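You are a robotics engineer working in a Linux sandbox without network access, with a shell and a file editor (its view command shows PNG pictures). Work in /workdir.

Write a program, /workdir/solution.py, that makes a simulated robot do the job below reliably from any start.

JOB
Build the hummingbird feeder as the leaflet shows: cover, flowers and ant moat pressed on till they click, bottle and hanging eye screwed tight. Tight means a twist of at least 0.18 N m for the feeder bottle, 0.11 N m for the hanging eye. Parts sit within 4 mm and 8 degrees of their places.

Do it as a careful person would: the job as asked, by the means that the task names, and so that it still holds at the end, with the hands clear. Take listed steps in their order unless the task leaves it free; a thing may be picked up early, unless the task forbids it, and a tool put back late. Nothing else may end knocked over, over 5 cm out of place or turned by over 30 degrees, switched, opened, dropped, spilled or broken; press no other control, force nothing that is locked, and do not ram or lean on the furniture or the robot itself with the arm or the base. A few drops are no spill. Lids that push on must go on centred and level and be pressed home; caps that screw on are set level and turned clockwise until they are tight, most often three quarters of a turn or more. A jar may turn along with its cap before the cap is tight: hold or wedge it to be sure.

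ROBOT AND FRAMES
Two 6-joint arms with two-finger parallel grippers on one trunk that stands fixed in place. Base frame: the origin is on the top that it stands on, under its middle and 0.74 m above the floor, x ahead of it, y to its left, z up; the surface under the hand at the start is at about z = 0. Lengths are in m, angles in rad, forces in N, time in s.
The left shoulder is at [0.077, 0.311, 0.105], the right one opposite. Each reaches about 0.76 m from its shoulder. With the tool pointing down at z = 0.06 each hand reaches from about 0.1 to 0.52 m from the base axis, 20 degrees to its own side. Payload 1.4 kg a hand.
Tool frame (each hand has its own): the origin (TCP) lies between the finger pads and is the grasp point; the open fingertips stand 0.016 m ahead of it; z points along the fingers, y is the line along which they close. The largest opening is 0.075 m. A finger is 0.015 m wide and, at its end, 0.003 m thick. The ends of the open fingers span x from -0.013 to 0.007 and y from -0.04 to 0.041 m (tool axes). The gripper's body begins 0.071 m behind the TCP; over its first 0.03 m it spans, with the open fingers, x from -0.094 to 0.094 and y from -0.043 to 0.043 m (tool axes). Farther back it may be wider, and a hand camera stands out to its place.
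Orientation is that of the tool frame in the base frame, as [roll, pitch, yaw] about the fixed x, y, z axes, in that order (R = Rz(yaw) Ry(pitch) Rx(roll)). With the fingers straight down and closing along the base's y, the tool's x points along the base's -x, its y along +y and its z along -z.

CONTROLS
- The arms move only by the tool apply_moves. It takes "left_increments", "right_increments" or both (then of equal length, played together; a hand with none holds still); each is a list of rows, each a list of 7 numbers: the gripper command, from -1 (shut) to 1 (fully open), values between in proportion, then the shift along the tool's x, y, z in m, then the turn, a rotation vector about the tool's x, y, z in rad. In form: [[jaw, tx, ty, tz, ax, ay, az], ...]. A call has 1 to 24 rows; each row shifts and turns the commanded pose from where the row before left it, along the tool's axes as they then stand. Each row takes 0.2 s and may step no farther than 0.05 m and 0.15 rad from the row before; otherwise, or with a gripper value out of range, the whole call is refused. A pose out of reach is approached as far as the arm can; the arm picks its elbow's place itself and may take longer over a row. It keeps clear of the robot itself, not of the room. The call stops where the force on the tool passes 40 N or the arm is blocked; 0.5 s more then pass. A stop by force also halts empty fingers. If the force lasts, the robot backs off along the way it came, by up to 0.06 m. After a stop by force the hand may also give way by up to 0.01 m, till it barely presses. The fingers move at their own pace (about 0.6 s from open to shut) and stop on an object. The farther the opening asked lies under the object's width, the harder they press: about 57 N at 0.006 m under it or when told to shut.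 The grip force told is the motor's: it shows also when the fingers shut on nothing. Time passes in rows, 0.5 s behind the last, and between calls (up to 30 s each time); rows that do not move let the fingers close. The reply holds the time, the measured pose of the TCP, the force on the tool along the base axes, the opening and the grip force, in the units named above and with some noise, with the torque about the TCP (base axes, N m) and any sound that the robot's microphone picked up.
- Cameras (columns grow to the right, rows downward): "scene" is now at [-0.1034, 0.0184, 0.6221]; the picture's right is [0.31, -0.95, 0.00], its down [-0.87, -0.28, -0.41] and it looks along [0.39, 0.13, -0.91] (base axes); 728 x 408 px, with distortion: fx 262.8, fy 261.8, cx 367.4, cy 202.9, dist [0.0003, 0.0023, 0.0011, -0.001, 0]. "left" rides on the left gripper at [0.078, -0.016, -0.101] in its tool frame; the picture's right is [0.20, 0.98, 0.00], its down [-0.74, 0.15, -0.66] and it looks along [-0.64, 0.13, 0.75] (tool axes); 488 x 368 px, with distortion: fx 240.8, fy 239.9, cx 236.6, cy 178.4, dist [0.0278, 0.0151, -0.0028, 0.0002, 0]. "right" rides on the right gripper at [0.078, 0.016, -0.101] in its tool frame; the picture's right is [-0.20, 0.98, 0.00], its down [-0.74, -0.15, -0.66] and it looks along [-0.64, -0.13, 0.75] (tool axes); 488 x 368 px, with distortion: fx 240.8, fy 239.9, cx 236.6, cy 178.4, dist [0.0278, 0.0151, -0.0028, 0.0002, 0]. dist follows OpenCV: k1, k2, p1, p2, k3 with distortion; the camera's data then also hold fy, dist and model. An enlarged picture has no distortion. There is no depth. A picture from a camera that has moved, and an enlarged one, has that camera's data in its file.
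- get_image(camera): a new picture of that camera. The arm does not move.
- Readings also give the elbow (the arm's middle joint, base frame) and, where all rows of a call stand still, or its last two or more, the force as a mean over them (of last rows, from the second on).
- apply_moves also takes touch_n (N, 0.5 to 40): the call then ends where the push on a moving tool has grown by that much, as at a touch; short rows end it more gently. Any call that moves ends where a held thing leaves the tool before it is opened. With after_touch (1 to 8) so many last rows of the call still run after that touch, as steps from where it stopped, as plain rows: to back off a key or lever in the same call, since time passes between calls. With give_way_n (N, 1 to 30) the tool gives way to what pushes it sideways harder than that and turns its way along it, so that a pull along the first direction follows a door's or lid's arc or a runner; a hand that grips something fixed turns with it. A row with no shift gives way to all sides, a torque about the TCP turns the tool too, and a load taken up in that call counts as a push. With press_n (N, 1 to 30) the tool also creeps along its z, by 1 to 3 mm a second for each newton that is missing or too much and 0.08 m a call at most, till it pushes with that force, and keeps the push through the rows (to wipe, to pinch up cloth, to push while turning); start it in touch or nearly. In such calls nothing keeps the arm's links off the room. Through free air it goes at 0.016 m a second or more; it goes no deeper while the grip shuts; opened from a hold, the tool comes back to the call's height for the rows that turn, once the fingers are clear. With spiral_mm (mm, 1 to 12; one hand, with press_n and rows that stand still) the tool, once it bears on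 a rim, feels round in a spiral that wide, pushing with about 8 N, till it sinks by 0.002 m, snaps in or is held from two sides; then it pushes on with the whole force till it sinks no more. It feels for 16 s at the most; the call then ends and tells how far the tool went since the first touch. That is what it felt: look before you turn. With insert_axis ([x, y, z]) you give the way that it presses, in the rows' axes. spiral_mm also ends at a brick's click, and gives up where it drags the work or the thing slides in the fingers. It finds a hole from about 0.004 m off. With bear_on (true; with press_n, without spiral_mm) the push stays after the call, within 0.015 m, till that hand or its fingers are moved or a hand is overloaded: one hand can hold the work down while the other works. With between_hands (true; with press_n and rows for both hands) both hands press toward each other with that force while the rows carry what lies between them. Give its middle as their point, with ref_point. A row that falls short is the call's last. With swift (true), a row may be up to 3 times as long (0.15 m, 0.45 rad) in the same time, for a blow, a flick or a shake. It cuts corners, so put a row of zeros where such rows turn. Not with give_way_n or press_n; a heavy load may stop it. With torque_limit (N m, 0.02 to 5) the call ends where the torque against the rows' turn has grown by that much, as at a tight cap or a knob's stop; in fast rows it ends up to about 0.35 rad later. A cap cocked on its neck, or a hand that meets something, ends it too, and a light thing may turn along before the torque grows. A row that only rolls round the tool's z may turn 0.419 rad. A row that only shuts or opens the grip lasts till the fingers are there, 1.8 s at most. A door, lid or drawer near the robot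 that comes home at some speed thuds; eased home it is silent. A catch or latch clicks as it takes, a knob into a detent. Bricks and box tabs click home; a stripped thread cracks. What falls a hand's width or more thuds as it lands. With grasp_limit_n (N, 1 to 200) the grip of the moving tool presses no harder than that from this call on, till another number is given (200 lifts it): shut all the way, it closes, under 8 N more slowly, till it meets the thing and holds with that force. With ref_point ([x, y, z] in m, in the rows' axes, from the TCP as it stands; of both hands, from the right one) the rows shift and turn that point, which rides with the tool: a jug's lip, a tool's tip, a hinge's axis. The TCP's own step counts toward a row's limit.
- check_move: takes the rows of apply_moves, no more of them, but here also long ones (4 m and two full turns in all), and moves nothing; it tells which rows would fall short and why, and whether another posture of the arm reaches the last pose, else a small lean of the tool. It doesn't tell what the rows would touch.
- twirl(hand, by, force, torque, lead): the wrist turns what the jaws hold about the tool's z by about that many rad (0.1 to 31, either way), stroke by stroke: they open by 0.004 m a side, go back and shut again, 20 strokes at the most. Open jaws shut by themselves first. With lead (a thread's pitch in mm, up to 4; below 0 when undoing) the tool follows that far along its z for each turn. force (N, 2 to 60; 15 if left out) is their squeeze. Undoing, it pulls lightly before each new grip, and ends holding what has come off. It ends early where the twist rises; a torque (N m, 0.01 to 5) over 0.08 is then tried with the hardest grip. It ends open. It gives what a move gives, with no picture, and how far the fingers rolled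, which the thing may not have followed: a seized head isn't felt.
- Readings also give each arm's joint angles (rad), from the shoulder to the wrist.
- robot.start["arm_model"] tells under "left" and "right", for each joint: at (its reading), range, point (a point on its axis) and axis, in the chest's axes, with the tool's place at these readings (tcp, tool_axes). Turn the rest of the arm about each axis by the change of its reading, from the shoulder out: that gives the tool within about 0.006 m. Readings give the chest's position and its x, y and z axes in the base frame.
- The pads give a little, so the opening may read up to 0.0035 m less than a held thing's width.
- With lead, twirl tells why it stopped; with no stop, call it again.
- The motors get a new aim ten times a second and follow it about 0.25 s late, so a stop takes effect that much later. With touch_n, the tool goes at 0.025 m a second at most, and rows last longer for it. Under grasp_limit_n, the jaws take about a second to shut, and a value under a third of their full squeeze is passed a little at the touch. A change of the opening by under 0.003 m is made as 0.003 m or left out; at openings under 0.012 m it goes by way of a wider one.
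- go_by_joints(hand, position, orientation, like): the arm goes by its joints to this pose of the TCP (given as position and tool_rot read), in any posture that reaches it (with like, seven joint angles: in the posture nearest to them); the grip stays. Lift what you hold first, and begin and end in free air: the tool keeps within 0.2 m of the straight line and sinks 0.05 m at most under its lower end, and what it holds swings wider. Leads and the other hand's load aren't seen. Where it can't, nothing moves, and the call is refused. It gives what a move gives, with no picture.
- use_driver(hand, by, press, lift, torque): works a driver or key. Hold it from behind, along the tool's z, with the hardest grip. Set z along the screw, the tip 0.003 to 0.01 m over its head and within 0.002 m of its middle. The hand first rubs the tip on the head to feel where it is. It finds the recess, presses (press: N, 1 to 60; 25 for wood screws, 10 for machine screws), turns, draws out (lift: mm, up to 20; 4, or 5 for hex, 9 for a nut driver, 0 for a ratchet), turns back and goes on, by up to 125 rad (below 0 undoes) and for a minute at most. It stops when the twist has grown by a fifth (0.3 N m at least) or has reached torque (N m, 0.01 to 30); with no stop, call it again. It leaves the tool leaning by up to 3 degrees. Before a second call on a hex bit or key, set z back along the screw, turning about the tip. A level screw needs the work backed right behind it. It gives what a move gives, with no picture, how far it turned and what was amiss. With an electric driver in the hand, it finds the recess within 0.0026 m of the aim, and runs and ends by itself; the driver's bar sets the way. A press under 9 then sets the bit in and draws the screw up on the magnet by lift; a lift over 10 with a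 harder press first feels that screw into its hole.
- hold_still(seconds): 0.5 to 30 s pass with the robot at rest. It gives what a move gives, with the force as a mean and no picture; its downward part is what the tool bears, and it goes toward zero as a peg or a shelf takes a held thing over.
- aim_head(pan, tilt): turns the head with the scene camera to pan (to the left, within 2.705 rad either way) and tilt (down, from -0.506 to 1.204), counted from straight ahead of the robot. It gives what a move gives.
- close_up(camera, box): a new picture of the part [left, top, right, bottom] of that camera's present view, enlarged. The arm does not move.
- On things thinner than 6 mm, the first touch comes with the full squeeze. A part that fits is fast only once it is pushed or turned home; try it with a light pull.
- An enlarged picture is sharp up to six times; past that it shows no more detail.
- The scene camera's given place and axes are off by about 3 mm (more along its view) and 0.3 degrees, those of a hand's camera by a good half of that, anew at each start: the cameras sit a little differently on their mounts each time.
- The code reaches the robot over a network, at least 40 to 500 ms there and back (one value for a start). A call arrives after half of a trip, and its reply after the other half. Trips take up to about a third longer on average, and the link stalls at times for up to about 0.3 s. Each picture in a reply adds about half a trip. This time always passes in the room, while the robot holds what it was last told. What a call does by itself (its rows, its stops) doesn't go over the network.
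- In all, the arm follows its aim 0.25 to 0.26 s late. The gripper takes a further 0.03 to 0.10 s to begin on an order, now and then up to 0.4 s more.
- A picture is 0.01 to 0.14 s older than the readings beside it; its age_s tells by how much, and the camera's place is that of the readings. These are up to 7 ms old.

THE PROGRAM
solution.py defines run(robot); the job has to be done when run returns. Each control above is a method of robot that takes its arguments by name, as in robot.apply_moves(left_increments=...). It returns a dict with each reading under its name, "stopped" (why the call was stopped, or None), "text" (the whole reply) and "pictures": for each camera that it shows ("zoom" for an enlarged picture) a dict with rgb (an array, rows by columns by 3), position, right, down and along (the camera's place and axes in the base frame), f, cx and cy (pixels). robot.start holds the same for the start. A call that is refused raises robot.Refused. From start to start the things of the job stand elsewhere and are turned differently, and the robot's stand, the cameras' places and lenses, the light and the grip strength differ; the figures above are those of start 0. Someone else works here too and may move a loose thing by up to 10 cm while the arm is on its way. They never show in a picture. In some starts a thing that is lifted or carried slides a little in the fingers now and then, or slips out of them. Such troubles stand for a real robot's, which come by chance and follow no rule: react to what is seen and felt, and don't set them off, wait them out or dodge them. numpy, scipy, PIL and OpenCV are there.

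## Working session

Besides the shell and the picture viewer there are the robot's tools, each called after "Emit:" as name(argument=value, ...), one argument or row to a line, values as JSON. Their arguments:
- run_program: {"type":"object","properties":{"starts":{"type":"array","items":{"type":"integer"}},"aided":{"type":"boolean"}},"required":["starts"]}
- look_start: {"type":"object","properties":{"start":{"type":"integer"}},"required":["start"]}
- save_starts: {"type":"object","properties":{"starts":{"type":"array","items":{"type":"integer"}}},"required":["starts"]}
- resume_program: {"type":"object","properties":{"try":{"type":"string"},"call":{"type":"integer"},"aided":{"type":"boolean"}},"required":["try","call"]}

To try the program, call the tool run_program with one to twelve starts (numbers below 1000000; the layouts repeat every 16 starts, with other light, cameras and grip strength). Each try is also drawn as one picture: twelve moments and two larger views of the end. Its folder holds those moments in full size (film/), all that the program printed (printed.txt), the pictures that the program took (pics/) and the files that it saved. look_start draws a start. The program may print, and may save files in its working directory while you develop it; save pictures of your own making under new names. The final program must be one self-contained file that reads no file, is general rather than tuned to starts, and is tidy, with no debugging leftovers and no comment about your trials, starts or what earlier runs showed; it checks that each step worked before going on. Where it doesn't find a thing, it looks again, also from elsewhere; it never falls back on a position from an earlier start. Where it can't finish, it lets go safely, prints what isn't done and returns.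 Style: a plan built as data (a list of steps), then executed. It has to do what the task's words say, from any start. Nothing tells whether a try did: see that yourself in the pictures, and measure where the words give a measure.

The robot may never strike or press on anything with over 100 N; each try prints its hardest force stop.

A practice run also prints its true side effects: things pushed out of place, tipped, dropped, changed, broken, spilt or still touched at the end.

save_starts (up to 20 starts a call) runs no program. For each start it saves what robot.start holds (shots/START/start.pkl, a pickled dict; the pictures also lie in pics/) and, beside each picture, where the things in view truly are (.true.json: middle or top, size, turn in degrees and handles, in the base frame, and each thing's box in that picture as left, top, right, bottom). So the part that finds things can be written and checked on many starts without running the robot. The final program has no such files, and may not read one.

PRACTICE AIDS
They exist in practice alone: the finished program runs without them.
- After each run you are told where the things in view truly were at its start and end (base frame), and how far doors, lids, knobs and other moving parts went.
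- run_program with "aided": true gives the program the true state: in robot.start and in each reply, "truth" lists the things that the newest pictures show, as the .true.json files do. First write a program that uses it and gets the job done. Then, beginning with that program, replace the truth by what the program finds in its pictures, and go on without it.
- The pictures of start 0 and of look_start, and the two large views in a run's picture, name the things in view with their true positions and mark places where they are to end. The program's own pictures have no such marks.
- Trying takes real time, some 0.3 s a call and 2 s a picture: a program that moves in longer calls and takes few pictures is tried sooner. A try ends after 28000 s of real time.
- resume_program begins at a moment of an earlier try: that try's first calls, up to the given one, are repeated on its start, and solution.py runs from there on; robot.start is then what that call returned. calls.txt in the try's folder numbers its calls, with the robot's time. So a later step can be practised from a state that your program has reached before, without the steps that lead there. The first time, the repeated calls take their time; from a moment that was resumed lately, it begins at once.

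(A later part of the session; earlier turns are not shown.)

```bash
cd /workdir && cat src/d_belief.py src/e_arm.py
```

```text
from b_parts import *  # BUILD
from c_vision import *  # BUILD


# --------------------------------------------------------------------------------------
# What is believed: one Kalman filter over the errors of arms and cameras and the parts' poses
# --------------------------------------------------------------------------------------

def deviations(across, up, tilt, turn):
    """Standard deviations of a pose, given in millimetres and degrees."""
    return np.array([across * MM, across * MM, up * MM, tilt * DEG, tilt * DEG, turn * DEG])


def twists(origin, axes):
    """Maps a small shift and turn about origin, in the given axes, to a twist about the base's origin."""
    return np.block([[axes, skew(origin) @ axes], [np.zeros((3, 3)), axes]])


class Belief:
    def __init__(self):
        self.mean = np.zeros(0)
        self.covariance = np.zeros((0, 0))

    def add(self, spread):
        slot = slice(len(self.mean), len(self.mean) + len(spread))
        self.mean = np.pad(self.mean, (0, len(spread)))
        self.covariance = np.pad(self.covariance, (0, len(spread)))
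        self.fade(slot, 0.0, spread)
        return slot

    def fade(self, slot, kept, spread):
        """Let some quantities drift back toward zero with the given spread; kept 0 forgets them."""
        self.mean[slot] *= kept
        self.covariance[slot] *= kept
        self.covariance[:, slot] *= kept
        self.covariance[slot, slot] += np.diag(np.square(spread)) * (1 - kept ** 2)

    def state(self):
        return self.mean.copy(), self.covariance.copy()

    def restore(self, state):
        self.mean, self.covariance = (v.copy() for v in state)


class Frame:
    """An uncertain pose that rides on a parent frame, or on the base if the parent is None."""

    def __init__(self, belief, parent, nominal, spread):
        self.belief, self.parent, self.nominal = belief, parent, nominal
        self.slot = belief.add(spread)

    @property
    def local(self):
        return nudge(self.nominal, self.belief.mean[self.slot])

    @property
    def carrier(self):
        return self.parent.pose if self.parent else np.eye(4)

    @property
    def pose(self):
        return self.carrier @ self.local

    def motion(self):
        """The frame's twist for a change in each believed quantity."""
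        M = self.parent.motion() if self.parent else np.zeros((6, len(self.belief.mean)))
        M[:, self.slot] += twists(self.pose[:3, 3], self.carrier[:3, :3])
        return M

    def seen_from(self, other):
        """Its pose in another frame, and how that changes with each believed quantity."""
        mine = self.pose
        base, moved = (other.pose, other.motion()) if other else (np.eye(4), 0)
        return inv(base) @ mine, np.linalg.solve(twists(mine[:3, 3], base[:3, :3]), self.motion() - moved)

    def spread_from(self, other):
        H = self.seen_from(other)[1]
        return H @ self.belief.covariance @ H.T

    def place(self, parent, local, spread):
        self.parent, self.nominal = parent, local
        self.belief.fade(self.slot, 0.0, spread)

    def loosen(self, spread):
        self.belief.covariance[self.slot, self.slot] += np.diag(np.square(spread))

    def attach(self, parent):
        """Ride on another frame from now on."""
        self.nominal, H = self.seen_from(parent)
        self.parent = parent
        self.belief.mean[self.slot] = 0
        self.belief.covariance[self.slot] = H @ self.belief.covariance
        self.belief.covariance[:, self.slot] = self.belief.covariance @ H.T

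    def observe(self, camera, fit, noise):
        """Take in a fit of this frame's pose in a camera; returns how surprising it was."""
        belief, before = self.belief, self.belief.mean
        for _ in range(3):
            T, H = self.seen_from(camera)
            shared = belief.covariance @ H.T
            spread = H @ shared + noise
            blend = np.linalg.inv(np.eye(6) + fit.information @ spread)
            force = blend @ (fit.information @ (gap(T, fit.pose) + H @ (belief.mean - before)) + fit.pull)
            belief.mean = before + shared @ force
        left = belief.covariance - shared @ blend @ fit.information @ shared.T
        belief.covariance = (left + left.T) / 2
        return force @ spread @ force


class Thing(Frame):
    """A part. It is loose while it rides on the base, and else held or fitted."""

    def __init__(self, belief, kind):
        super().__init__(belief, None, np.eye(4), np.ones(6))
        self.name = kind.name
        self.squashed = None
        self.found = False
        self.fitted = False

    @property
    def kind(self):
        return KINDS[self.name]

    @property
    def shape(self):
        return self.squashed or self.kind.shape

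    @property
    def centre(self):
        return apply(self.pose, self.kind.shape.centre)

    def bulk(self, T=None):
        """Upright cylinders (x, y, radius, top) around it, in the base frame."""
        T = self.pose if T is None else T
        if lean(T) > 10 * DEG:
            points = apply(T, self.kind.shape.edges[::7, :3])
            middle = apply(T, self.kind.shape.centre)[:2]
            return np.array([[*middle, norm(points[:, :2] - middle).max(), points[:, 2].max()]])
        bulk = np.array(self.kind.bulk) * MM
        tops = apply(T, bulk[:, [0, 1, 3]])
        return np.c_[tops[:, :2], bulk[:, 2], tops[:, 2]]
from d_belief import *  # BUILD


# --------------------------------------------------------------------------------------
# An arm: its kinematics, the errors of its readings, and moves that allow for joint friction
# --------------------------------------------------------------------------------------

LINKS = np.array([(0, 0, 0), (0.02, 0, 0.105), (0, 0, 0.264), (0, 0, 0.2523), (0, 0, 0.074), (0, 0, 0)])
JOINT_AXES = np.eye(3)[[2, 1, 1, 1, 0, 2]]
WRIST_TO_TCP = pose([0.044, 0, 0.1663])
JOINT_RANGES = np.array([(-2.55, 2.55), (-0.85, 2.059), (0.3, 2.814), (-1.296, 1.776), (-1.3, 1.3), (-2.059, 2.059)])
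STIFFNESS = np.array([80.0, 80, 80, 10, 10, 10])
MASSES = [(1, 1.2, (0, 0, 0.132)), (2, 0.85, (0, 0, 0.126)), (3, 0.5, (0, 0, 0.044)), (5, 1.0, (0.004, 0, 0.056))]
USUAL_WEIGHT = np.array([0, -6.3, -4.7, 0, 0, 0])
USUAL_DRAG = np.array([[0] * 6, [0] * 6, [9, 20, 15, 13, 16, 16], [0, 3, 3, 0, 0, 0]]) / 1000
SLIP_STEP = 0.006  # a joint sticks, so it cannot be moved by less than this (rad)


class Failure(Exception):
    """A part of the job did not work out."""


def link_frames(base, joints):
    """The frames of the six links and of the tool, for joint angles of any leading shape."""
    joints = np.asarray(joints, float)
    frames, T = [], base
    for i, (shift, axis) in enumerate(zip(LINKS, JOINT_AXES)):
        K, angle = np.pad(skew(axis), (0, 1)), joints[..., i, None, None]
        T = T @ (pose(shift) + np.sin(angle) * K + (1 - np.cos(angle)) * (K @ K))
        frames.append(T)
    return np.stack(frames + [T @ WRIST_TO_TCP], -3)


def joint_motions(frames, point):
    """How a point on the tool shifts, and the tool turns, with each joint."""
    axes = np.einsum("jab,jb->ja", frames[:6, :3, :3], JOINT_AXES)
    return np.vstack([np.cross(axes, point - frames[:6, :3, 3]).T, axes.T])


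def leeway(joints):
    """How far the joints are from the nearest end of their ranges."""
    return np.minimum(joints - JOINT_RANGES[:, 0], JOINT_RANGES[:, 1] - joints).min(-1)


def camera_pose(data):
    axes = np.array([data["right"], data["down"], data["along"]], float).T
    return pose(data["position"], Rotation.from_matrix(axes).as_matrix())


class Camera(Frame):
    def __init__(self, belief, parent, nominal, spread, name, data):
        super().__init__(belief, parent, nominal, spread)
        self.name, self.f = name, float(data["f"])
        self.middle = np.array([data["cx"], data["cy"]], float)
        self.size = np.array(np.shape(data["rgb"])[1::-1], float)

    def pixels(self, points):
        seen = apply(inv(self.pose), points)
        return seen[..., :2] / np.maximum(seen[..., 2:], 0.01) * self.f + self.middle

    def box(self, points):
        """The smallest box of the picture's proportions that shows the points and is still sharp."""
        pixels = np.clip(self.pixels(points), 0, self.size)
        half = self.size / 2 * np.clip((np.ptp(pixels, axis=0) / self.size).max() * 1.04, 1 / 6, 1)
        middle = np.clip((pixels.min(0) + pixels.max(0)) / 2, half, self.size - half)
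        return [int(round(v)) for v in (*(middle - half), *(middle + half))]


class Arm(Frame):
    """The arm's own frame is the end of its linkage. Joint angles are "read" as the motors tell
    them; a "posture" is the joint angles at which a perfect arm has its hand where this one truly is."""

    STRAY = deviations(0.6, 0.6, 0.17, 0.17)

    def __init__(self, belief, name, start):
        self.name = name
        self.base = pose([*np.add(start["arm_model"][name]["point"][0], start["chest position"])[:2], 0])
        self.reading = self.solve(self.read_pose(start))
        self.drag, self.ripple = USUAL_DRAG.copy(), np.zeros(6)
        self.doubt = np.diag(np.repeat([0, 0.004, 0.002, 0.004, 0.0015], 6)) ** 2
        self.lose_aim()
        self.opening = self.jaw = float(start[name + "_grip_width"])
        self.load = self.hold = None
        self.heard = ""
        self.taken_up = np.zeros(6)
        self.errors = belief.add(np.r_[[0.03] * 6, 0, 0.002, 0.002, 0.003, 0.003, 0.003, [0.0015] * 6])
        super().__init__(belief, Frame(belief, None, self.base, deviations(10, 3, 0.9, 0.2)), None, self.STRAY)
        self.hand = Frame(belief, self, np.eye(4), deviations(3, 4, 0.7, 0.7))
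        data = start["pictures"][name]
        mount = inv(self.read_pose(start)) @ camera_pose(data)
        self.camera = Camera(belief, self.hand, mount, deviations(2, 2.5, 0.2, 0.2), name, data)

    def read_pose(self, reply):
        return pose(reply[self.name + "_position"], Rotation.from_euler("xyz", reply[self.name + "_tool_rot"]).as_matrix())

    def lose_aim(self):
        """The robot's commanded pose is unknown, except that it is near the reading."""
        frames = link_frames(self.base, self.reading)
        J = joint_motions(frames, np.zeros(3))
        self.aim = self.reading.copy()
        self.doubt[:6] = self.doubt[:, :6] = 0
        self.doubt[:6, :6] = J @ J.T * 0.012 ** 2

    def weight(self, reading):
        """The torque of gravity on each joint."""
        frames, weight = link_frames(self.base, reading), np.zeros(6)
        for link, mass, point in MASSES:
            weight[:link + 1] += 9.81 * mass * joint_motions(frames, apply(frames[link], point))[2, :link + 1]
        return weight

    def drag_terms(self, reading):
        weight = self.weight(reading)
        return np.array([np.ones(6), weight - USUAL_WEIGHT, np.ones(6), np.abs(weight) - np.abs(USUAL_WEIGHT)])

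    def droop_and_friction(self, reading):
        """How far each joint hangs behind its aim, and how far friction holds it back either way.
        Both grow with the weight on the joint; the ripple holds only near where the joint stands."""
        parts = self.drag * self.drag_terms(reading)
        ripple = self.ripple * np.exp(-np.abs(reading - self.reading) / 0.08)
        return parts[0] + parts[1] + ripple, np.clip(parts[2] + parts[3], 0.005, 0.05)

    @property
    def strain(self):
        """How hard each motor pulls, as a share of its joint's friction."""
        droop, friction = self.droop_and_friction(self.reading)
        return (self.aim - droop - self.reading) / friction

    def take_reading(self, reply):
        reading = self.solve(self.read_pose(reply))
        self.belief.fade(self.slot, np.exp(-0.04 - norm(reading - self.reading) / 1.5), self.STRAY)
        self.ripple *= np.exp(-np.abs(reading - self.reading) / 0.08)
        self.reading, self.opening = reading, float(reply[self.name + "_grip_width"])
        self.taken_up = np.tanh(2 * self.strain)
        self.force = np.array(reply.get(self.name + "_mean force", reply[self.name + "_ft_force"]), float)
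        self.moment = np.array(reply[self.name + "_moment"], float)

    def tool(self, joints):
        return link_frames(self.base, joints)[..., 6, :, :]

    def solve(self, T):
        """The joint angles for tool poses of any leading shape; out of reach they are out of range."""
        x, y, z = np.moveaxis((T @ inv(WRIST_TO_TCP))[..., :3, 3] - self.base[:3, 3], -1, 0)
        swing = np.arctan2(y, x)
        cos, sin = np.cos(swing)[..., None], np.sin(swing)[..., None]
        ahead, aside = cos * T[..., 0, :3] + sin * T[..., 1, :3], cos * T[..., 1, :3] - sin * T[..., 0, :3]
        pitch = np.arctan2(ahead[..., 2], T[..., 2, 2]) % (2 * np.pi)
        upper, fore, wrist = LINKS[2:5, 2]
        out, up = np.hypot(x, y) - LINKS[1, 0] - wrist * np.sin(pitch), z - LINKS[1, 2] - wrist * np.cos(pitch)
        elbow = np.arccos(np.clip((out ** 2 + up ** 2 - upper ** 2 - fore ** 2) / (2 * upper * fore), -1, 1))
        shoulder = np.arctan2(out, up) - np.arctan2(fore * np.sin(elbow), upper + fore * np.cos(elbow))
        return np.stack([swing, shoulder, elbow, pitch - shoulder - elbow, -np.arcsin(np.clip(aside[..., 2], -1, 1)),
                         np.arctan2(aside[..., 0], aside[..., 1])], -1)

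    def error_terms(self, reading):
        """Each joint is off by a constant, by a sag under gravity and by its backlash."""
        return np.hstack([np.eye(6), np.diag(self.weight(reading)), -np.diag(self.taken_up)])

    def true_joints(self, reading):
        return reading + self.error_terms(reading) @ self.belief.mean[self.errors]

    def local_at(self, reading):
        return nudge(link_frames(np.eye(4), self.true_joints(reading))[6], self.belief.mean[self.slot])

    @property
    def local(self):
        return self.local_at(self.reading)

    def jacobian(self, point):
        return joint_motions(link_frames(self.carrier, self.true_joints(self.reading)), point)

    def motion(self):
        M = super().motion()
        M[:, self.errors] = self.jacobian(np.zeros(3)) @ self.error_terms(self.reading)
        return M

    @property
    def posture(self):
        return self.solve(self.hand.pose)

    def readings_for(self, postures):
        readings, offset = [], self.reading - self.posture
        for posture in postures:
            for _ in range(3):
                reached = self.solve(self.carrier @ self.local_at(posture + offset) @ self.hand.local)
                offset = np.clip(offset + posture - reached, -0.2, 0.2)
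            readings.append(posture + offset)
        return np.array(readings)

    def aims_along(self, readings):
        """Aims that lead each joint along a path by as much as its friction holds it back, and
        then ease off; also the strain and the reading to be expected at the path's end."""
        strain, backlash, aims = np.clip(self.strain, -0.6, 0.6), self.belief.mean[self.errors][12:], []
        for before, after in zip([self.reading, *readings], readings):
            droop, friction = self.droop_and_friction(after)
            previous, strain = strain, np.clip(strain + 800 * (after - before), -1, 1)
            if np.abs(strain - previous).max() > 0.8 and (not aims or np.abs(after - before).max() < 0.02):
                aims.append(before + droop + 0.8 * strain * friction)
            expected = after + backlash * (np.tanh(2 * strain) - self.taken_up)
            aims.append(expected + droop + strain * friction)
        return aims + [aims[-1], aims[-1], aims[-1] - 0.4 * strain * friction], strain, expected

    def rows(self, aims):
        """Rows for apply_moves that take the commanded pose through the aims."""
        rows, T = [], self.tool(self.aim)
        for aim in np.clip(aims, JOINT_RANGES[:, 0], JOINT_RANGES[:, 1]):
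            whole = gap(T, self.tool(aim))
            count = int(max(norm(whole[:3]) / 0.044, norm(whole[3:]) / 0.135, np.abs(aim - self.aim).max() / 0.14)) + 1
            for following in self.tool(np.linspace(self.aim, aim, count + 1)[1:]):
                step, T = inv(T) @ following, following
                rows.append([float(v) for v in (np.clip(2 * self.jaw / WIDEST - 1, -1, 1), *step[:3, 3], *rotvec(step))])
            self.aim = aim
        return rows

    def learn(self, readings, strain, expected):
        """After a move through free air, correct the commanded pose, the droop and the friction."""
        moved = ((readings[-1] - readings[-6:]) * strain > SLIP_STEP).any(0) & (np.abs(strain) == 1)
        to_joints = np.linalg.inv(joint_motions(link_frames(self.base, self.aim), np.zeros(3)))
        terms = self.drag_terms(self.reading) * [np.ones(6), np.ones(6), strain, strain]
        H = np.hstack([-to_joints, *map(np.diag, terms)])[moved]
        way = 0.1 + norm(np.diff(readings, axis=0)).sum()
        missed = np.clip(expected - self.reading, -0.03, 0.03) * moved
        self.doubt += np.diag(np.repeat([0, 0.0006, 0, 0.0004, 0], 6)) ** 2 * way
        gain = self.doubt @ H.T @ np.linalg.inv(H @ self.doubt @ H.T + np.eye(len(H)) * 0.0035 ** 2)
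        change = gain @ missed[moved]
        self.doubt -= gain @ H @ self.doubt
        self.aim, self.drag = self.aim + to_joints @ change[:6], self.drag + change[6:].reshape(4, 6)
```

```bash
cd /workdir && cat src/c_vision.py src/f_sight.py
```

```text
from a_geometry import *  # BUILD


# --------------------------------------------------------------------------------------
# Pictures, and fitting shapes to their edges
# --------------------------------------------------------------------------------------

COLOURS = {
    "red": (lambda r, g, b: r - g - 0.8 * np.maximum(g - b, 0), 0.10, 0.35),
    "green": (lambda r, g, b: np.minimum(g - r, 2 * (g - b)), 0.08, 0.28),
    "yellow": (lambda r, g, b: np.minimum(g, r) - b - 0.5 * np.abs(r - g), 0.40, 0.70),
    "gold": (lambda r, g, b: 0.3 * r + 0.7 * g - b - np.maximum(np.abs(r - g - 0.25) - 0.2, 0) * 3, 0.45, 0.80),
    "black": (lambda r, g, b: -np.maximum(r, g) - 2 * np.abs(r - b), -5.3, -4.8),
}


@dataclass
class Fit:
    """A thing's pose in a camera's frame, and how well the picture bears it out."""
    pose: np.ndarray
    information: np.ndarray
    pull: np.ndarray
    support: float
    count: int


@dataclass
class Edges:
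    """The edge samples in view, in the shape's frame. An outer one borders on the background."""
    rows: np.ndarray
    points: np.ndarray
    tangents: np.ndarray
    out: np.ndarray
    outer: np.ndarray


class Picture:
    """An enlarged picture, which has no distortion."""

    def __init__(self, data):
        self.rgb = np.ascontiguousarray(data["rgb"], np.uint8)
        self.image = cv2.GaussianBlur(self.rgb.astype(np.float32), (0, 0), 0.7)
        self.height, self.width = self.rgb.shape[:2]
        self.f = float(data["f"])
        self.middle = np.array([data["cx"], data["cy"]], float) - 0.5
        self.tone = np.log(self.image + 20)
        self._maps = {}

    def colour(self, name):
        """For each pixel, how far (0 to 1) it has the named colour."""
        if name not in self._maps:
            r, g, b = self.tone.transpose(2, 0, 1)
            measure, low, high = COLOURS[name]
            self._maps[name] = np.clip((measure(r, g, b) - low) / (high - low), 0, 1).astype(np.float32)
        return self._maps[name]

    def project(self, points):
        return points[..., :2] / points[..., 2:] * self.f + self.middle

    def rays(self, pixels):
        flat = (np.asarray(pixels, float) - self.middle) / self.f
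        return np.concatenate([flat, np.ones_like(flat[..., :1])], -1)

    def contains(self, pixels, margin=3):
        return ((pixels > margin) & (pixels < [self.width - 1 - margin, self.height - 1 - margin])).all(-1)

    @staticmethod
    def sample(image, pixels):
        return cv2.remap(image, np.asarray(pixels, np.float32), None, cv2.INTER_LINEAR,
                         borderMode=cv2.BORDER_REPLICATE)

    def visible_edges(self, shape, T, blockers, apart=2.5):
        """T is the shape's pose in the camera's frame; blockers are other shapes with such poses."""
        eye = inv(T)[:3, 3]
        found = shape.outline(eye)
        points = apply(T, found[1])
        pixels = self.project(points)
        keep = np.flatnonzero((points[:, 2] > 0.02) & self.contains(pixels))
        cells = np.floor(pixels[keep] / apart) @ [1, 4096]
        keep = keep[np.unique(cells, return_index=True)[1]]
        lifted = found[1] + found[3] * 0.15 * MM
        for other, at in [(shape, T), *blockers]:
            if len(keep):
                back = inv(at)
                keep = keep[~other.hides(back[:3, 3], apply(back @ T, lifted[keep]))]
        rows, points, tangents, out, limb = [v[keep] for v in found]
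        if shape.plain:
            limb[limb] = ~shape.hides(eye, eye + 3 * (lifted[keep][limb] - eye))
        return Edges(rows, points, tangents, out, limb)

    def trace(self, T, edges):
        """Pixels and outward normals of edge samples, and how each moves along its normal with T."""
        p = apply(T, edges.points)
        plane = np.cross(p, edges.tangents @ T[:3, :3].T)
        plane *= np.where((plane * (edges.out @ T[:3, :3].T)).sum(1) < 0, -1, 1)[:, None]
        plane /= np.maximum(norm(plane[:, :2]), 1e-9)[:, None]
        shift = plane * self.f / p[:, 2:]
        return self.project(p), plane[:, :2], np.hstack([shift, np.cross(p - T[:3, 3], shift)])

    def tint(self, shape, edges, spots, step):
        """How well the colours a step inside and outside of spots suit each edge sample."""
        if not shape.colour:
            return 1.0
        inside, outside = [self.sample(self.colour(shape.colour), spots + step[:, None] * k) for k in (-1, 1)]
        beyond = np.where(edges.outer[:, None], 1 - 0.8 * outside, 0.1 + 0.9 * outside)
        return np.where(shape.edges[edges.rows, 14:] > 0, (0.1 + 0.9 * inside) * beyond, 1.0)

    def crossings(self, shape, edges, pixels, normals, reach, keep=4):
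        """Offsets and strengths of the clearest edges along each sample's normal."""
        steps = np.arange(-reach - 2, reach + 3)
        line = pixels[:, None] + normals[:, None] * steps[:, None]
        across = normals[:, None, ::-1] * [1, -1]
        lanes = [self.sample(self.image, line + across * k) for k in (-1.5, 0, 1.5)]
        profile = sum(lanes) / 3
        slope = norm(profile[:, 2:] - profile[:, :-2]) / 2
        left, mid, right = slope[:, :-2], slope[:, 1:-1], slope[:, 2:]
        floor = max(1.0, 2.2 * np.percentile(slope, 15))
        strength = np.where((mid > left) & (mid >= right) & (mid > floor), mid, 0)
        strength /= strength + 1.5 * floor + 0.04 * profile[:, 2:-2].max(2)
        strength *= mid ** 2 / (mid ** 2 + 0.6 * norm(lanes[2] - lanes[0])[:, 2:-2] ** 2 + 1e-6)
        ringing = mid < 0.22 * cv2.dilate(mid, np.ones((1, 9), np.uint8))
        strength[ringing] *= 0.25
        if shape.colour != "gold":  # polished brass takes on the colours around it
            strength = strength * self.tint(shape, edges, line[:, 2:-2], 2 * normals)
        offsets = steps[2:-2] + (right - left) / np.maximum(4 * mid - 2 * left - 2 * right, 1e-9)
        best = np.argsort(-strength, 1)[:, :keep]
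        strength = np.take_along_axis(strength, best, 1)
        return np.where(strength > 0, np.take_along_axis(offsets, best, 1), 1e3), strength

    def edge_tensor(self, blur):
        """The direction of the picture's edges at each pixel, fading where they are faint."""
        blur = 1.4 ** round(np.log(max(blur, 1.0)) / np.log(1.4))
        if blur not in self._maps:
            tone = cv2.GaussianBlur(self.tone, (0, 0), 0.6 * blur)
            gx, gy = [cv2.Sobel(tone, cv2.CV_32F, *d, scale=blur / 8) for d in ((1, 0), (0, 1))]
            tensor = np.dstack([(gx * gx).sum(2), (gx * gy).sum(2), (gy * gy).sum(2)])
            self._maps[blur] = tensor / (tensor[..., 0] + tensor[..., 2] + 0.06 ** 2)[..., None]
        return self._maps[blur]

    def scores(self, shape, T, moves, step, blockers=()):
        """How well a shape lies on the picture's edges after each of some moves, a step (m) apart."""
        scale = self.f / max(apply(T, shape.centre)[2], 0.03)
        edges = self.visible_edges(shape, T, blockers, max(2.5, shape.radius * scale / 14))
        if len(edges.rows) < 10 or not len(moves):
            return np.zeros(len(moves))
        normals = self.trace(T, edges)[1]
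        nx, ny = normals.T
        spots = self.project((apply(T, edges.points)[:, None] + moves).astype(np.float32))
        seen = np.einsum("smk,sk->sm", self.sample(self.edge_tensor(step * scale), spots),
                         np.c_[nx * nx - ny * ny, 4 * nx * ny, ny * ny - nx * nx].astype(np.float32))
        tint = self.tint(shape, edges, spots, (1 + 0.8 * step * scale) * normals)
        return (seen.clip(-0.6) * self.contains(spots, 0) * tint).mean(0)

    def seek(self, shape, T, spread, blockers, reach):
        """The best pose within reach (m) across the view, moved as its spread makes most likely."""
        centre = apply(T, shape.centre)
        step = max(centre[2] / self.f, reach / 14)
        moves = grid(reach, step)
        score = self.scores(shape, T, moves, step, blockers) * (1 - 0.1 * (norm(moves) / reach) ** 2)
        across = np.c_[np.eye(2), -centre[:2] / centre[2]] @ np.c_[np.eye(3), -skew(centre - T[:3, 3])]
        return nudge(T, spread @ across.T @ np.linalg.solve(across @ spread @ across.T, moves[score.argmax(), :2]))

    def fit(self, shape, expected, spread, blockers=(), reach=0.0, start=None):
        """Fit a shape's pose in the camera's frame. spread is the covariance of the expected pose;
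        the shape is first sought within reach (m) across the view."""
        T = expected if start is None else start
        stiffness = np.linalg.inv(spread)
        nothing = Fit(T, np.zeros((6, 6)), np.zeros(6), 0.0, 0)
        if apply(T, shape.centre)[2] < 0.03:
            return nothing
        if reach:
            T = self.seek(shape, T, spread, blockers, reach)
        for scale in (5.0, 3.5, 2.2, 1.4, 1.0, 0.8):
            if scale in (5.0, 2.2, 1.0):
                edges = self.visible_edges(shape, T, blockers)
                if len(edges.rows) < 12:
                    return nothing
            pixels, normals, J = self.trace(T, edges)
            offsets, strength = self.crossings(shape, edges, pixels, normals, int(2 * scale + 5))
            trust = min(1.0, 60 / len(J)) / (0.5 * scale) ** 2
            step, back = np.zeros(6), gap(T, expected)
            for _ in range(5):
                likely = strength * np.exp(-0.5 * ((offsets - (J @ step)[:, None]) / scale) ** 2)
                share = likely / (likely.sum(1, keepdims=True) + 0.2)
                information = (J.T * share.sum(1)) @ J * trust
                pull = J.T @ (share * offsets).sum(1) * trust
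                step = np.linalg.solve(information + stiffness, pull + stiffness @ back)
            T = nudge(T, step)
        support = np.minimum(1, 4 * (strength * (np.abs(offsets - (J @ step)[:, None]) < 1.2)).max(1)).mean()
        return Fit(T, information, pull - information @ step, support, len(J))
from e_arm import *  # BUILD


# --------------------------------------------------------------------------------------
# Looking: finding the parts and measuring where they are
# --------------------------------------------------------------------------------------

SURE = 0.55  # the share of a shape's edges that a picture must bear out
PATCH = 0.1
PATCHES = [np.array([x, y, 0]) for x in (0.08, 0.28, 0.48, 0.68) for y in (-0.3, 0.1, 0.5)]


class Sight:
    def __init__(self, robot):
        self.robot = robot
        self.random = np.random.default_rng(0)
        self.belief = Belief()
        self.arms = [Arm(self.belief, name, robot.start) for name in ("left", "right")]
        self.things = [Thing(self.belief, kind) for kind in KINDS.values() for _ in range(kind.count)]
        data = robot.start["pictures"]["scene"]
        head = Frame(self.belief, None, camera_pose(data), np.zeros(6))
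        self.scene = Camera(self.belief, head, np.eye(4), deviations(3, 5, 0.3, 0.3), "scene", data)

    def all(self, name):
        return [thing for thing in self.things if thing.name == name]

    def snap(self, camera, points):
        data = self.robot.close_up(camera=camera.name, box=camera.box(points))["pictures"]["zoom"]
        if camera is self.scene:
            camera.parent.nominal = camera_pose(data)
        return Picture(data)

    def snap_thing(self, camera, thing):
        margin = 3 * MM + 2.5 * np.sqrt(np.trace(thing.spread_from(camera)[:2, :2]) / 2)
        points = apply(thing.pose, thing.shape.edges[::5, :3])
        return self.snap(camera, np.vstack([points + way for way in around(4) @ camera.pose[:3, :3].T * margin]))

    def blockers(self, camera, thing):
        back = inv(camera.pose)
        others = [(other.shape, back @ other.pose) for other in self.things if other.found and other is not thing]
        if thing.kind.entry and not thing.parent and 2 * MM < thing.pose[2, 3] < BOARD_TOP:
            others.append((BOARD, back @ pose([*thing.pose[:2, 3], 0])))
        return others + [(gripper_shape(round(arm.opening, 4)), back @ arm.hand.pose) for arm in self.arms]

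    def best_fit(self, picture, shape, expected, spread, blockers, tries):
        """The best of several fits that begin at different likely poses."""
        reach = 3 * np.sqrt(np.linalg.eigvalsh(spread[:2, :2])[1])
        wide = 2 * spread + np.diag(deviations(0.3, 0.5, 0.3, 0.3) ** 2)
        close = reach * picture.f / expected[2, 3] < 12
        best = picture.fit(shape, expected, wide, blockers, 0.0 if close else reach)
        for _ in range(tries):
            if best.support > 0.8:
                break
            start = nudge(expected, self.random.multivariate_normal(np.zeros(6), wide / 2))
            fit = picture.fit(shape, expected, wide, blockers, 1.3 * reach + MM, start)
            fit = picture.fit(shape, expected, wide, blockers, start=fit.pose)
            if np.abs(gap(fit.pose, best.pose)[:3]).max() < 0.3 * MM and fit.support > SURE:
                return fit
            best = max(best, fit, key=lambda f: f.support * f.count ** 0.3)
        return best

    def take_in(self, picture, camera, frame, shape, fit):
        """Update the belief with a fit; one that comes as a surprise means that the thing has moved."""
        sight, pixel = fit.pose[:3, 3], fit.pose[2, 3] / picture.f
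        coarse = 0.3 * pixel / shape.radius
        noise = np.diag([0.3 * pixel] * 3 + [1.5 * coarse] * 3) ** 2
        noise[:3, :3] += np.outer(sight, sight) * coarse ** 2
        before = self.belief.state()
        surprise = frame.observe(camera, fit, noise)
        if surprise > 30:
            self.belief.restore(before)
            frame.loosen(deviations(1, 1, 1, 1) * np.sqrt(surprise / 30))
            frame.observe(camera, fit, noise)
        return surprise

    def look(self, camera, thing, tries=3):
        """Measure a thing where it is expected; tells whether it was seen there."""
        if np.abs(camera.pixels(thing.centre) / camera.size - 0.5).max() > 0.5 + 2 * thing.shape.radius:
            return False
        picture = self.snap_thing(camera, thing)
        expected, spread = thing.seen_from(camera)[0], thing.spread_from(camera)
        fit = self.best_fit(picture, thing.shape, expected, spread, self.blockers(camera, thing), tries)
        seen = fit.support > SURE and fit.count > 30
        surprise = 0  # DEV
        if seen:
            surprise = self.take_in(picture, camera, thing, thing.shape, fit)
        DEV.looked(self, picture, camera, thing, expected, fit, surprise)  # DEV
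        return seen

    def look_around(self, camera, thing):
        """As look, but also for a thing that has shifted or tipped a little."""
        if self.look(camera, thing):
            return True
        before = self.belief.state()
        for spread in (deviations(2, 2, 4, 4), deviations(6, 5, 12, 12)):
            thing.loosen(spread)
            if self.look(camera, thing, tries=8):
                return True
        self.belief.restore(before)
        return False

    def look_at_fingers(self, arm):
        """Measure how the camera sits on its hand."""
        shape = gripper_shape(round(arm.opening, 4))
        picture = self.snap(arm.camera, apply(arm.hand.pose, shape.edges[:, :3] + UP * 10 * MM))
        fit = self.best_fit(picture, shape, inv(arm.camera.local), arm.hand.spread_from(arm.camera), (), 4)
        if fit.support > 0.7:
            self.take_in(picture, arm.camera, arm.hand, shape, fit)
        DEV.note("fingers", arm.name, fit.support, self.belief.mean[arm.camera.slot] / MM)  # DEV
        return fit.support > 0.7

    def candidates(self, picture, kind, middle, reach, step, turn_step):
        """Scores and poses at which a kind of thing may stand upright near a place in the scene picture."""
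        back, places = inv(self.scene.pose), grid(reach, step)
        T = pose([*middle[:2], kind.rest * MM])
        if kind.shape.plain:
            width = int(2 * kind.shape.radius * picture.f / (back @ T)[2, 3]) + 1
            share = cv2.blur(picture.colour(kind.shape.colour), (width, width))
            middles = picture.project(apply(back @ T, places + UP * kind.shape.centre[2]))
            places = places[picture.sample(share, middles[None])[0] > 0.08]
        found, board = [], [(BOARD, back @ pose([*middle[:2], 0]))] if kind.entry and kind.rest else []
        for turn in np.arange(0, 2 * np.pi / kind.folds - 1e-6, turn_step) if kind.folds else [0.0]:
            if len(places):
                turned = T @ spin(turn) @ pose(-kind.shape.centre * [1, 1, 0])
                score = picture.scores(kind.shape, back @ turned, places @ back[:3, :3].T, step, board)
                for _ in range(kind.count + 1):
                    best = score.argmax()
                    found.append((score[best], pose(places[best]) @ turned))
                    score = np.where(norm(places - places[best]) < kind.shape.radius, 0, score)
        return sorted(found, key=lambda item: -item[0])

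    def confirm(self, thing, place, spread):
        """Look closely whether a thing stands at a place in the scene picture; returns picture and fit."""
        kind = thing.kind
        picture = self.snap(self.scene, place + around(8) @ self.scene.pose[:3, :3].T * (kind.shape.radius + 15 * MM))
        fits = []
        for _, T in self.candidates(picture, kind, place, 8 * MM, MM, 7.5 * DEG)[:3]:
            thing.place(None, T, spread)
            fits.append((picture.fit(kind.shape, thing.seen_from(self.scene)[0], thing.spread_from(self.scene),
                                     self.blockers(self.scene, thing)), T))
        return picture, max(fits, key=lambda item: item[0].support, default=None)

    def search(self, names, spread):
        """Search the table with the scene camera for the things of these names that are not found."""
        wanted = [KINDS[name] for name in names if any(not thing.found for thing in self.all(name))]
        found = {kind.name: [] for kind in wanted}
        for middle in PATCHES:
            halves = middle + around(2, np.pi / 2) * PATCH
            picture = self.snap(self.scene, np.vstack([half + around(8) * (PATCH + 0.09) for half in halves]))
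            for kind, half in itertools.product(wanted, halves):
                found[kind.name] += self.candidates(picture, kind, half, PATCH, 2.5 * MM, 15 * DEG)
        for kind in wanted:
            tried = []
            for score, T in sorted(found[kind.name], key=lambda item: -item[0]):
                missing = [thing for thing in self.all(kind.name) if not thing.found]
                if not missing or score < 0.12 or len(tried) > kind.count + 5:
                    break
                place = apply(T, kind.shape.centre)
                taken = tried + [thing.centre for thing in self.things if thing.found]
                if all(norm((place - other)[:2]) > 20 * MM for other in taken):
                    tried.append(place)
                    picture, best = self.confirm(missing[0], place, spread)
                    DEV.note("candidate", kind.name, score, place / MM, best and best[0].support, best and best[0].count)  # DEV
                    if best and best[0].support > SURE:
                        missing[0].place(None, best[1], spread)
                        missing[0].found = True
                        self.take_in(picture, self.scene, missing[0], kind.shape, best[0])
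                    if best: DEV.looked(self, picture, self.scene, missing[0], best[0].pose, best[0], 0)  # DEV
```

```bash
cd /workdir && cat src/g_motion.py src/h_setup.py
```

```text
from f_sight import *  # BUILD


# --------------------------------------------------------------------------------------
# Moving: keeping clear of things, travelling, and fine alignment
# --------------------------------------------------------------------------------------

HEAD_POLE = [(0, 0, 0.06, 0.04), (-0.01, 0, 0.045, 0.8), (-0.06, 0, 0.045, 0.8)]
LOW_THINGS = 25 * MM  # the jig and the parts board are lower than this
FOLDED = np.array([0.0, -0.35, 1.68, 1.4, 0.0, 0.0])
LEANING = np.array([0.0, 0.3, 1.02, 1.62, 0.0, 0.0])
JERKINESS = np.array([1.0, 1.8, 2.2, 1.0, 1.0, 3.0]) / 1000  # how far a joint misses a small step (rad)


def hand_spheres(arm, opening):
    """Spheres (x, y, z, radius) that make up a hand, in its own frame."""
    sections, spheres = np.array(FINGER_SECTIONS), []
    for z in (14, 8, 0, -11, -24, -40, -56):
        x0, x1, inner, outer = [np.interp(z, sections[:, 0], column) for column in sections.T[1:]]
        radius = max(2.0, (outer - inner) / 2)
        spheres += [(x, side * (opening / MM / 2 + (inner + outer) / 2), z, radius)
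                    for x in np.linspace(x0 + radius, x1 - radius, 3) for side in (1, -1)]
    spheres += [(x, y * (12 + opening / MM / 2), -84, 24) for x in (-76, -44, -12) for y in (-1, 0, 1)]
    spheres += [(-44, 0, z, 42) for z in (-125, -165, -200)]
    lens = arm.camera.nominal[:3, 3] / MM
    spheres += [(*(lens + (8, 0, -10)), 22), (50, lens[1], -125, 12), (20, lens[1], -140, 12)]
    return np.array(spheres) * MM


def distances(spheres, cylinders):
    """The least distance of each set of spheres from upright cylinders that stand on the table."""
    aside = np.hypot(*(spheres[..., None, k] - cylinders[:, k] for k in (0, 1))) - cylinders[:, 2]
    above = spheres[..., None, 2] - cylinders[:, 3]
    apart = np.where((aside > 0) & (above > 0), np.hypot(aside, above), np.maximum(aside, above))
    return (apart.min(-1) - spheres[..., 3]).min(-1)


def carried(frames, spheres):
    """Spheres given in a frame, in the base frame for each pose of it."""
    centres = spheres[:, :3] @ np.swapaxes(frames[..., :3, :3], -1, -2) + frames[..., None, :3, 3]
    return np.concatenate([centres, np.broadcast_to(spheres[:, 3:], centres[..., :1].shape)], -1)


class Motion(Sight):
    backdrop = None

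    def link_spheres(self, frames):
        along = np.array([(0, 0, z, 0.04) for z in (0.0, 0.06, 0.12, 0.19, 0.255)])
        return np.concatenate([carried(frames[..., link, :, :], along) for link in (1, 2)], -2)

    def furniture(self):
        """The head's pole, and the leaflet and wall that stand behind the row of parts."""
        dish, cover = self.all("dish")[0], self.all("cover")[0]
        if self.backdrop is None and dish.found and cover.found:
            ways = around(4, heading(dish.pose))
            ways = ways[np.argsort(np.abs(ways @ (dish.centre - cover.centre)))[:2]]
            back = max(ways, key=lambda way: way @ dish.centre)
            self.backdrop = [(*(dish.centre + back * (9 + behind))[:2], 9, top) for behind, top in ((0.24, 0.27), (0.38, 2))]
        return np.array(HEAD_POLE + (self.backdrop or []))

    def obstacles(self, arm, without=()):
        cylinders = [HEAD_POLE] + [[(*other.base[:2, 3], 0.055, 0.15)] for other in self.arms]
        cylinders += [thing.bulk() for thing in self.things
                      if thing.found and thing is not arm.load and thing not in without]
        return np.vstack(cylinders)

    def clearance(self, arm, postures, opening, cylinders, floor=0.0, load=None):
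        """For each posture, the least distance of the hand and its load from everything else."""
        frames, spheres = link_frames(arm.base, postures), hand_spheres(arm, opening)
        if load:
            points = load.shape.edges[:, :3]
            points = points[np.unique(np.round(points / 0.012), axis=0, return_index=True)[1]]
            spheres = np.vstack([spheres, np.c_[apply(load.local, points), np.full(len(points), 2 * MM)]])
        spheres, (upper_arm, forearm) = carried(frames[:, 6], spheres), np.split(self.link_spheres(frames), 2, 1)
        bulky = spheres[:, spheres[0, :, 3] > 0.02]
        from_self = norm(bulky[:, :, None, :3] - upper_arm[:, None, :, :3]) - bulky[:, :, None, 3] - 0.04
        return np.min([distances(spheres, cylinders), distances(forearm, cylinders), from_self.min((1, 2)),
                       (spheres[..., 2] - spheres[..., 3]).min(1) - floor], 0)

    def route(self, arm, goal):
        """Corner postures of a way to a goal that keeps clear of everything."""
        other = self.arms[arm is self.arms[0]]
        frames = link_frames(other.base, other.posture)
        x, y, z, radius = np.vstack([self.link_spheres(frames), carried(frames[6], hand_spheres(other, WIDEST))[::4]]).T
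        cylinders = np.vstack([self.obstacles(arm), self.furniture(), np.c_[x, y, radius + 0.02, z + radius]])
        start = arm.posture
        ends = self.clearance(arm, np.array([start, goal]), arm.opening, cylinders, LOW_THINGS, arm.load)

        def rated(corners):
            legs = zip(corners, corners[1:])
            postures = np.vstack([np.linspace(a, b, int(np.abs(b - a).max() / 0.05) + 2) for a, b in legs])
            places = arm.tool(postures)[:, :3, 3]
            wanted = np.min([end + 0.2 * norm(places - place) for end, place in zip(ends, places[[0, -1]])], 0)
            free = self.clearance(arm, postures, arm.opening, cylinders, LOW_THINGS, arm.load)
            lack = np.maximum(np.minimum(wanted, 0.028) - free - 3 * MM, 0)
            return 200 * (lack.max() + lack.mean()) + norm(np.diff(corners, axis=0)).sum(), lack.max(), corners

        best = rated(np.linspace(start, goal, 4))
        for _ in range(250):
            if not best[1]:
                break
            corners = best[2].copy()
            corners[1:3] += self.random.normal([0, -0.7, -0.2, 0, 0, 0], 0.5, (2, 6)) * self.random.choice([0.05, 0.12, 0.3])
            corners[1:3] = np.clip(corners[1:3], JOINT_RANGES[:, 0] + 0.14, JOINT_RANGES[:, 1] - 0.14)
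            best = min(best, rated(corners), key=lambda item: item[0])
        DEV.note("route", best[0], best[1] / MM, _, level=2)  # DEV
        if best[1] > 0.012:
            raise Failure(f"the {arm.name} arm has no clear way")
        return best[2]

    def play(self, arm, aims, **options):
        """Send aims to the robot; tells whether the call was stopped."""
        rows = arm.rows(aims)
        for first in range(0, len(rows), 24):
            reply = self.robot.apply_moves(**{arm.name + "_increments": rows[first:first + 24]}, **options)
            arm.take_reading(reply)
            arm.heard += str(reply.get("heard") or "")
            DEV.played(self, arm, reply)  # DEV
            if reply["stopped"] or "out of reach" in reply["text"]:
                arm.lose_aim()
                return True
        return False

    def follow(self, arm, readings, free=True):
        """Move along a path of joint readings; free tells that nothing will be touched."""
        aims, strain, expected = arm.aims_along(readings)
        start = arm.reading
        if self.play(arm, aims):
            raise Failure(f"the {arm.name} arm was stopped on its way")
        DEV.note("  follow", arm.name, (expected - arm.reading) / MM, "s", strain, "cB", np.array(arm.droop_and_friction(arm.reading)) / MM, level=2)  # DEV
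        if free:
            arm.learn(np.vstack([start, readings]), strain, expected)

    def travel(self, arm, goal):
        corners = self.route(arm, goal)
        lengths = np.cumsum([0] + [max(np.abs(b - a).max(), 3 * norm(gap(arm.tool(a), arm.tool(b))[:3])) + 1e-9
                                   for a, b in zip(corners, corners[1:])])
        count = int(lengths[-1] / 0.1) + 4
        speeds = np.minimum(np.minimum(np.arange(count), np.arange(count)[::-1]) + 0.5, 3)
        along = np.cumsum(speeds) / speeds.sum() * lengths[-1]
        self.follow(arm, arm.readings_for(np.array([np.interp(along, lengths, joint) for joint in corners.T]).T))

    def straight(self, arm, goal, step=6 * MM, free=True):
        """Move the hand along a straight line, as far as the arm can."""
        postures = arm.solve(line_to(arm.hand.pose, goal, step))
        postures = postures[np.cumprod(leeway(postures) > min(0.0, leeway(arm.posture))) > 0]
        if len(postures):
            self.follow(arm, arm.readings_for(postures), free)

    def park(self, arm, swing):
        """Swing an arm outward, out of the scene camera's view and out of the other arm's way."""
        goal = (LEANING if swing > 1.5 else FOLDED) + np.eye(6)[0] * swing * np.sign(arm.base[1, 3])
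        if self.clearance(arm, np.linspace(FOLDED, goal, 12), WIDEST, self.furniture()).min() < 0:
            goal = FOLDED
        if np.abs(goal - arm.posture).max() > 0.15:
            self.travel(arm, goal)

    def trim(self, arm, frame, goal, weights):
        """Work the hand or its load to a goal close by, going by the readings, until the weighted
        error is below one. It uses as few joints as will do, and frees them with short pulses."""
        boost = np.zeros(6)
        for _ in range(8):
            weighted, wanted = weights @ arm.jacobian(frame.pose[:3, 3]), weights @ gap(frame.pose, goal)

            def solution(joints):
                used = weighted * joints
                step = np.linalg.solve(used.T @ used + np.eye(6), used.T @ wanted)
                return np.sum((wanted - used @ step) ** 2) + np.sum((JERKINESS * used) ** 2), step

            left, step = min(map(solution, itertools.product((0, 1), repeat=6)), key=lambda item: item[0])
            if np.abs(wanted).max() < 0.9 or left > wanted @ wanted - 0.7:
                break
            before, way = arm.reading, np.sign(np.round(step, 5))
            if np.abs(step).max() > 2 * SLIP_STEP:
                self.follow(arm, np.array([before + step]))
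            else:
                droop, friction = arm.droop_and_friction(before)
                self.play(arm, [before + droop + way * (1.15 * friction + boost) + 1.4 * step, before + droop + step])
                moved = np.sign(arm.reading - before) * (np.abs(arm.reading - before) > 0.0017)
                boost += 0.002 * np.abs(way) * np.where(moved == way, -1, 1)
                arm.ripple = np.clip(arm.ripple + 0.003 * (way - moved), -0.01, 0.01)
            DEV.note("  trim", wanted, "step", step / MM, "got", (arm.reading - before) / MM, level=1)  # DEV
from g_motion import *  # BUILD


# --------------------------------------------------------------------------------------
# Getting to know the table and the arms
# --------------------------------------------------------------------------------------

# How far the left and the right arm are swung aside, and the head's pan and tilt
LOOKOUTS = [((2.0, 0.0), 0.25, 1.0), ((2.42, 1.2), 0.5, 0.95), ((1.3, -0.3), -0.1, 1.1)]
AS_LAID_OUT = deviations(5, 0.5, 0.3, 8)


class Survey(Motion):
    def stand_up(self, arm):
        """Raise a hand over everything that may be on the table."""
        T = arm.hand.pose
        outward = np.cross(unit((T - arm.base)[:3, 3] * [1, 1, 0]), UP)
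        self.straight(arm, pose([*T[:2, 3], 0.19], rot(0.55 * outward) @ T[:3, :3]), 20 * MM)

    def survey(self, spread):
        """Check every loose thing with the scene camera and search for those that are missing."""
        for thing in self.things:
            thing.unchecked = thing.found and not thing.parent
        for swings, pan, tilt in LOOKOUTS:
            for arm, swing in zip(self.arms, swings):
                self.park(arm, swing)
            self.robot.aim_head(pan=pan, tilt=tilt)
            self.snap(self.scene, np.array(PATCHES))
            for thing in self.things:
                if thing.unchecked:
                    thing.found, thing.unchecked = self.look(self.scene, thing), False
            if not all(thing.found for thing in self.things):
                self.search(KINDS, spread)
            if all(thing.found for thing in self.things):
                return

    def viewpoints(self, arm, thing, count):
        """Postures, as unlike each other as may be, from which a hand's camera faces a thing."""
        turns = self.random.uniform([-0.3, -0.7, -np.pi], [0.3, 0.3, np.pi], (600, 3))
        hands = np.array([pose(thing.centre) @ spin(z) @ DOWN @ pose(turn=[x, y, 0]) @ pose([0.0, 0.0, -0.115])
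                          for x, y, z in turns])
        postures = arm.solve(hands)
        postures = postures[leeway(postures) > 0.12]
        if len(postures):
            cylinders = np.vstack([self.obstacles(arm), self.furniture()])
            postures = postures[self.clearance(arm, postures, WIDEST, cylinders, LOW_THINGS) > 0.035]
        chosen = [postures[norm(postures[:, 4:]).argmin()]] if len(postures) else []
        while 0 < len(chosen) < min(count, len(postures)):
            apart = norm((postures[:, None] - np.array(chosen)) * [1, 1, 1, 1, 2, 0.6]).min(1)
            chosen.append(postures[apart.argmax()])
        return chosen[:1] + sorted(chosen[1:], key=lambda posture: posture[5])

    def calibrate(self, arm):
        """Learn the errors of an arm's readings by looking at the large parts from several sides."""
        seen = 0
        large = sorted(self.all("dish") + self.all("cover"), key=lambda thing: norm(thing.centre - arm.base[:3, 3]))
        for thing, count in zip(large, (4, 2)):
            for posture in self.viewpoints(arm, thing, count):
                self.travel(arm, posture)
                self.look_at_fingers(arm)
                seen += self.look(arm.camera, thing, tries=12)
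        DEV.note("calibrated", arm.name, self.belief.mean[arm.errors] / MM, self.belief.mean[arm.parent.slot] / MM, self.belief.mean[arm.hand.slot] / MM)  # DEV
        if seen < 3:
            raise Failure(f"the {arm.name} hand's camera could not make out the dish and the cover")
        self.stand_aside(arm)

    def stand_aside(self, arm):
        self.park(arm, LOOKOUTS[0][0][self.arms.index(arm)])

    def prepare(self):
        for arm in self.arms:
            self.stand_up(arm)
        self.search(("dish", "cover"), AS_LAID_OUT)
        self.survey(AS_LAID_OUT)
        for thing in self.things:
            thing.home = thing.centre
        self.all("dish")[0].fitted = True
        DEV.note("missing", [t.name for t in self.things if not t.found])  # DEV
        for arm in self.arms[::-1]:
            self.calibrate(arm)
```

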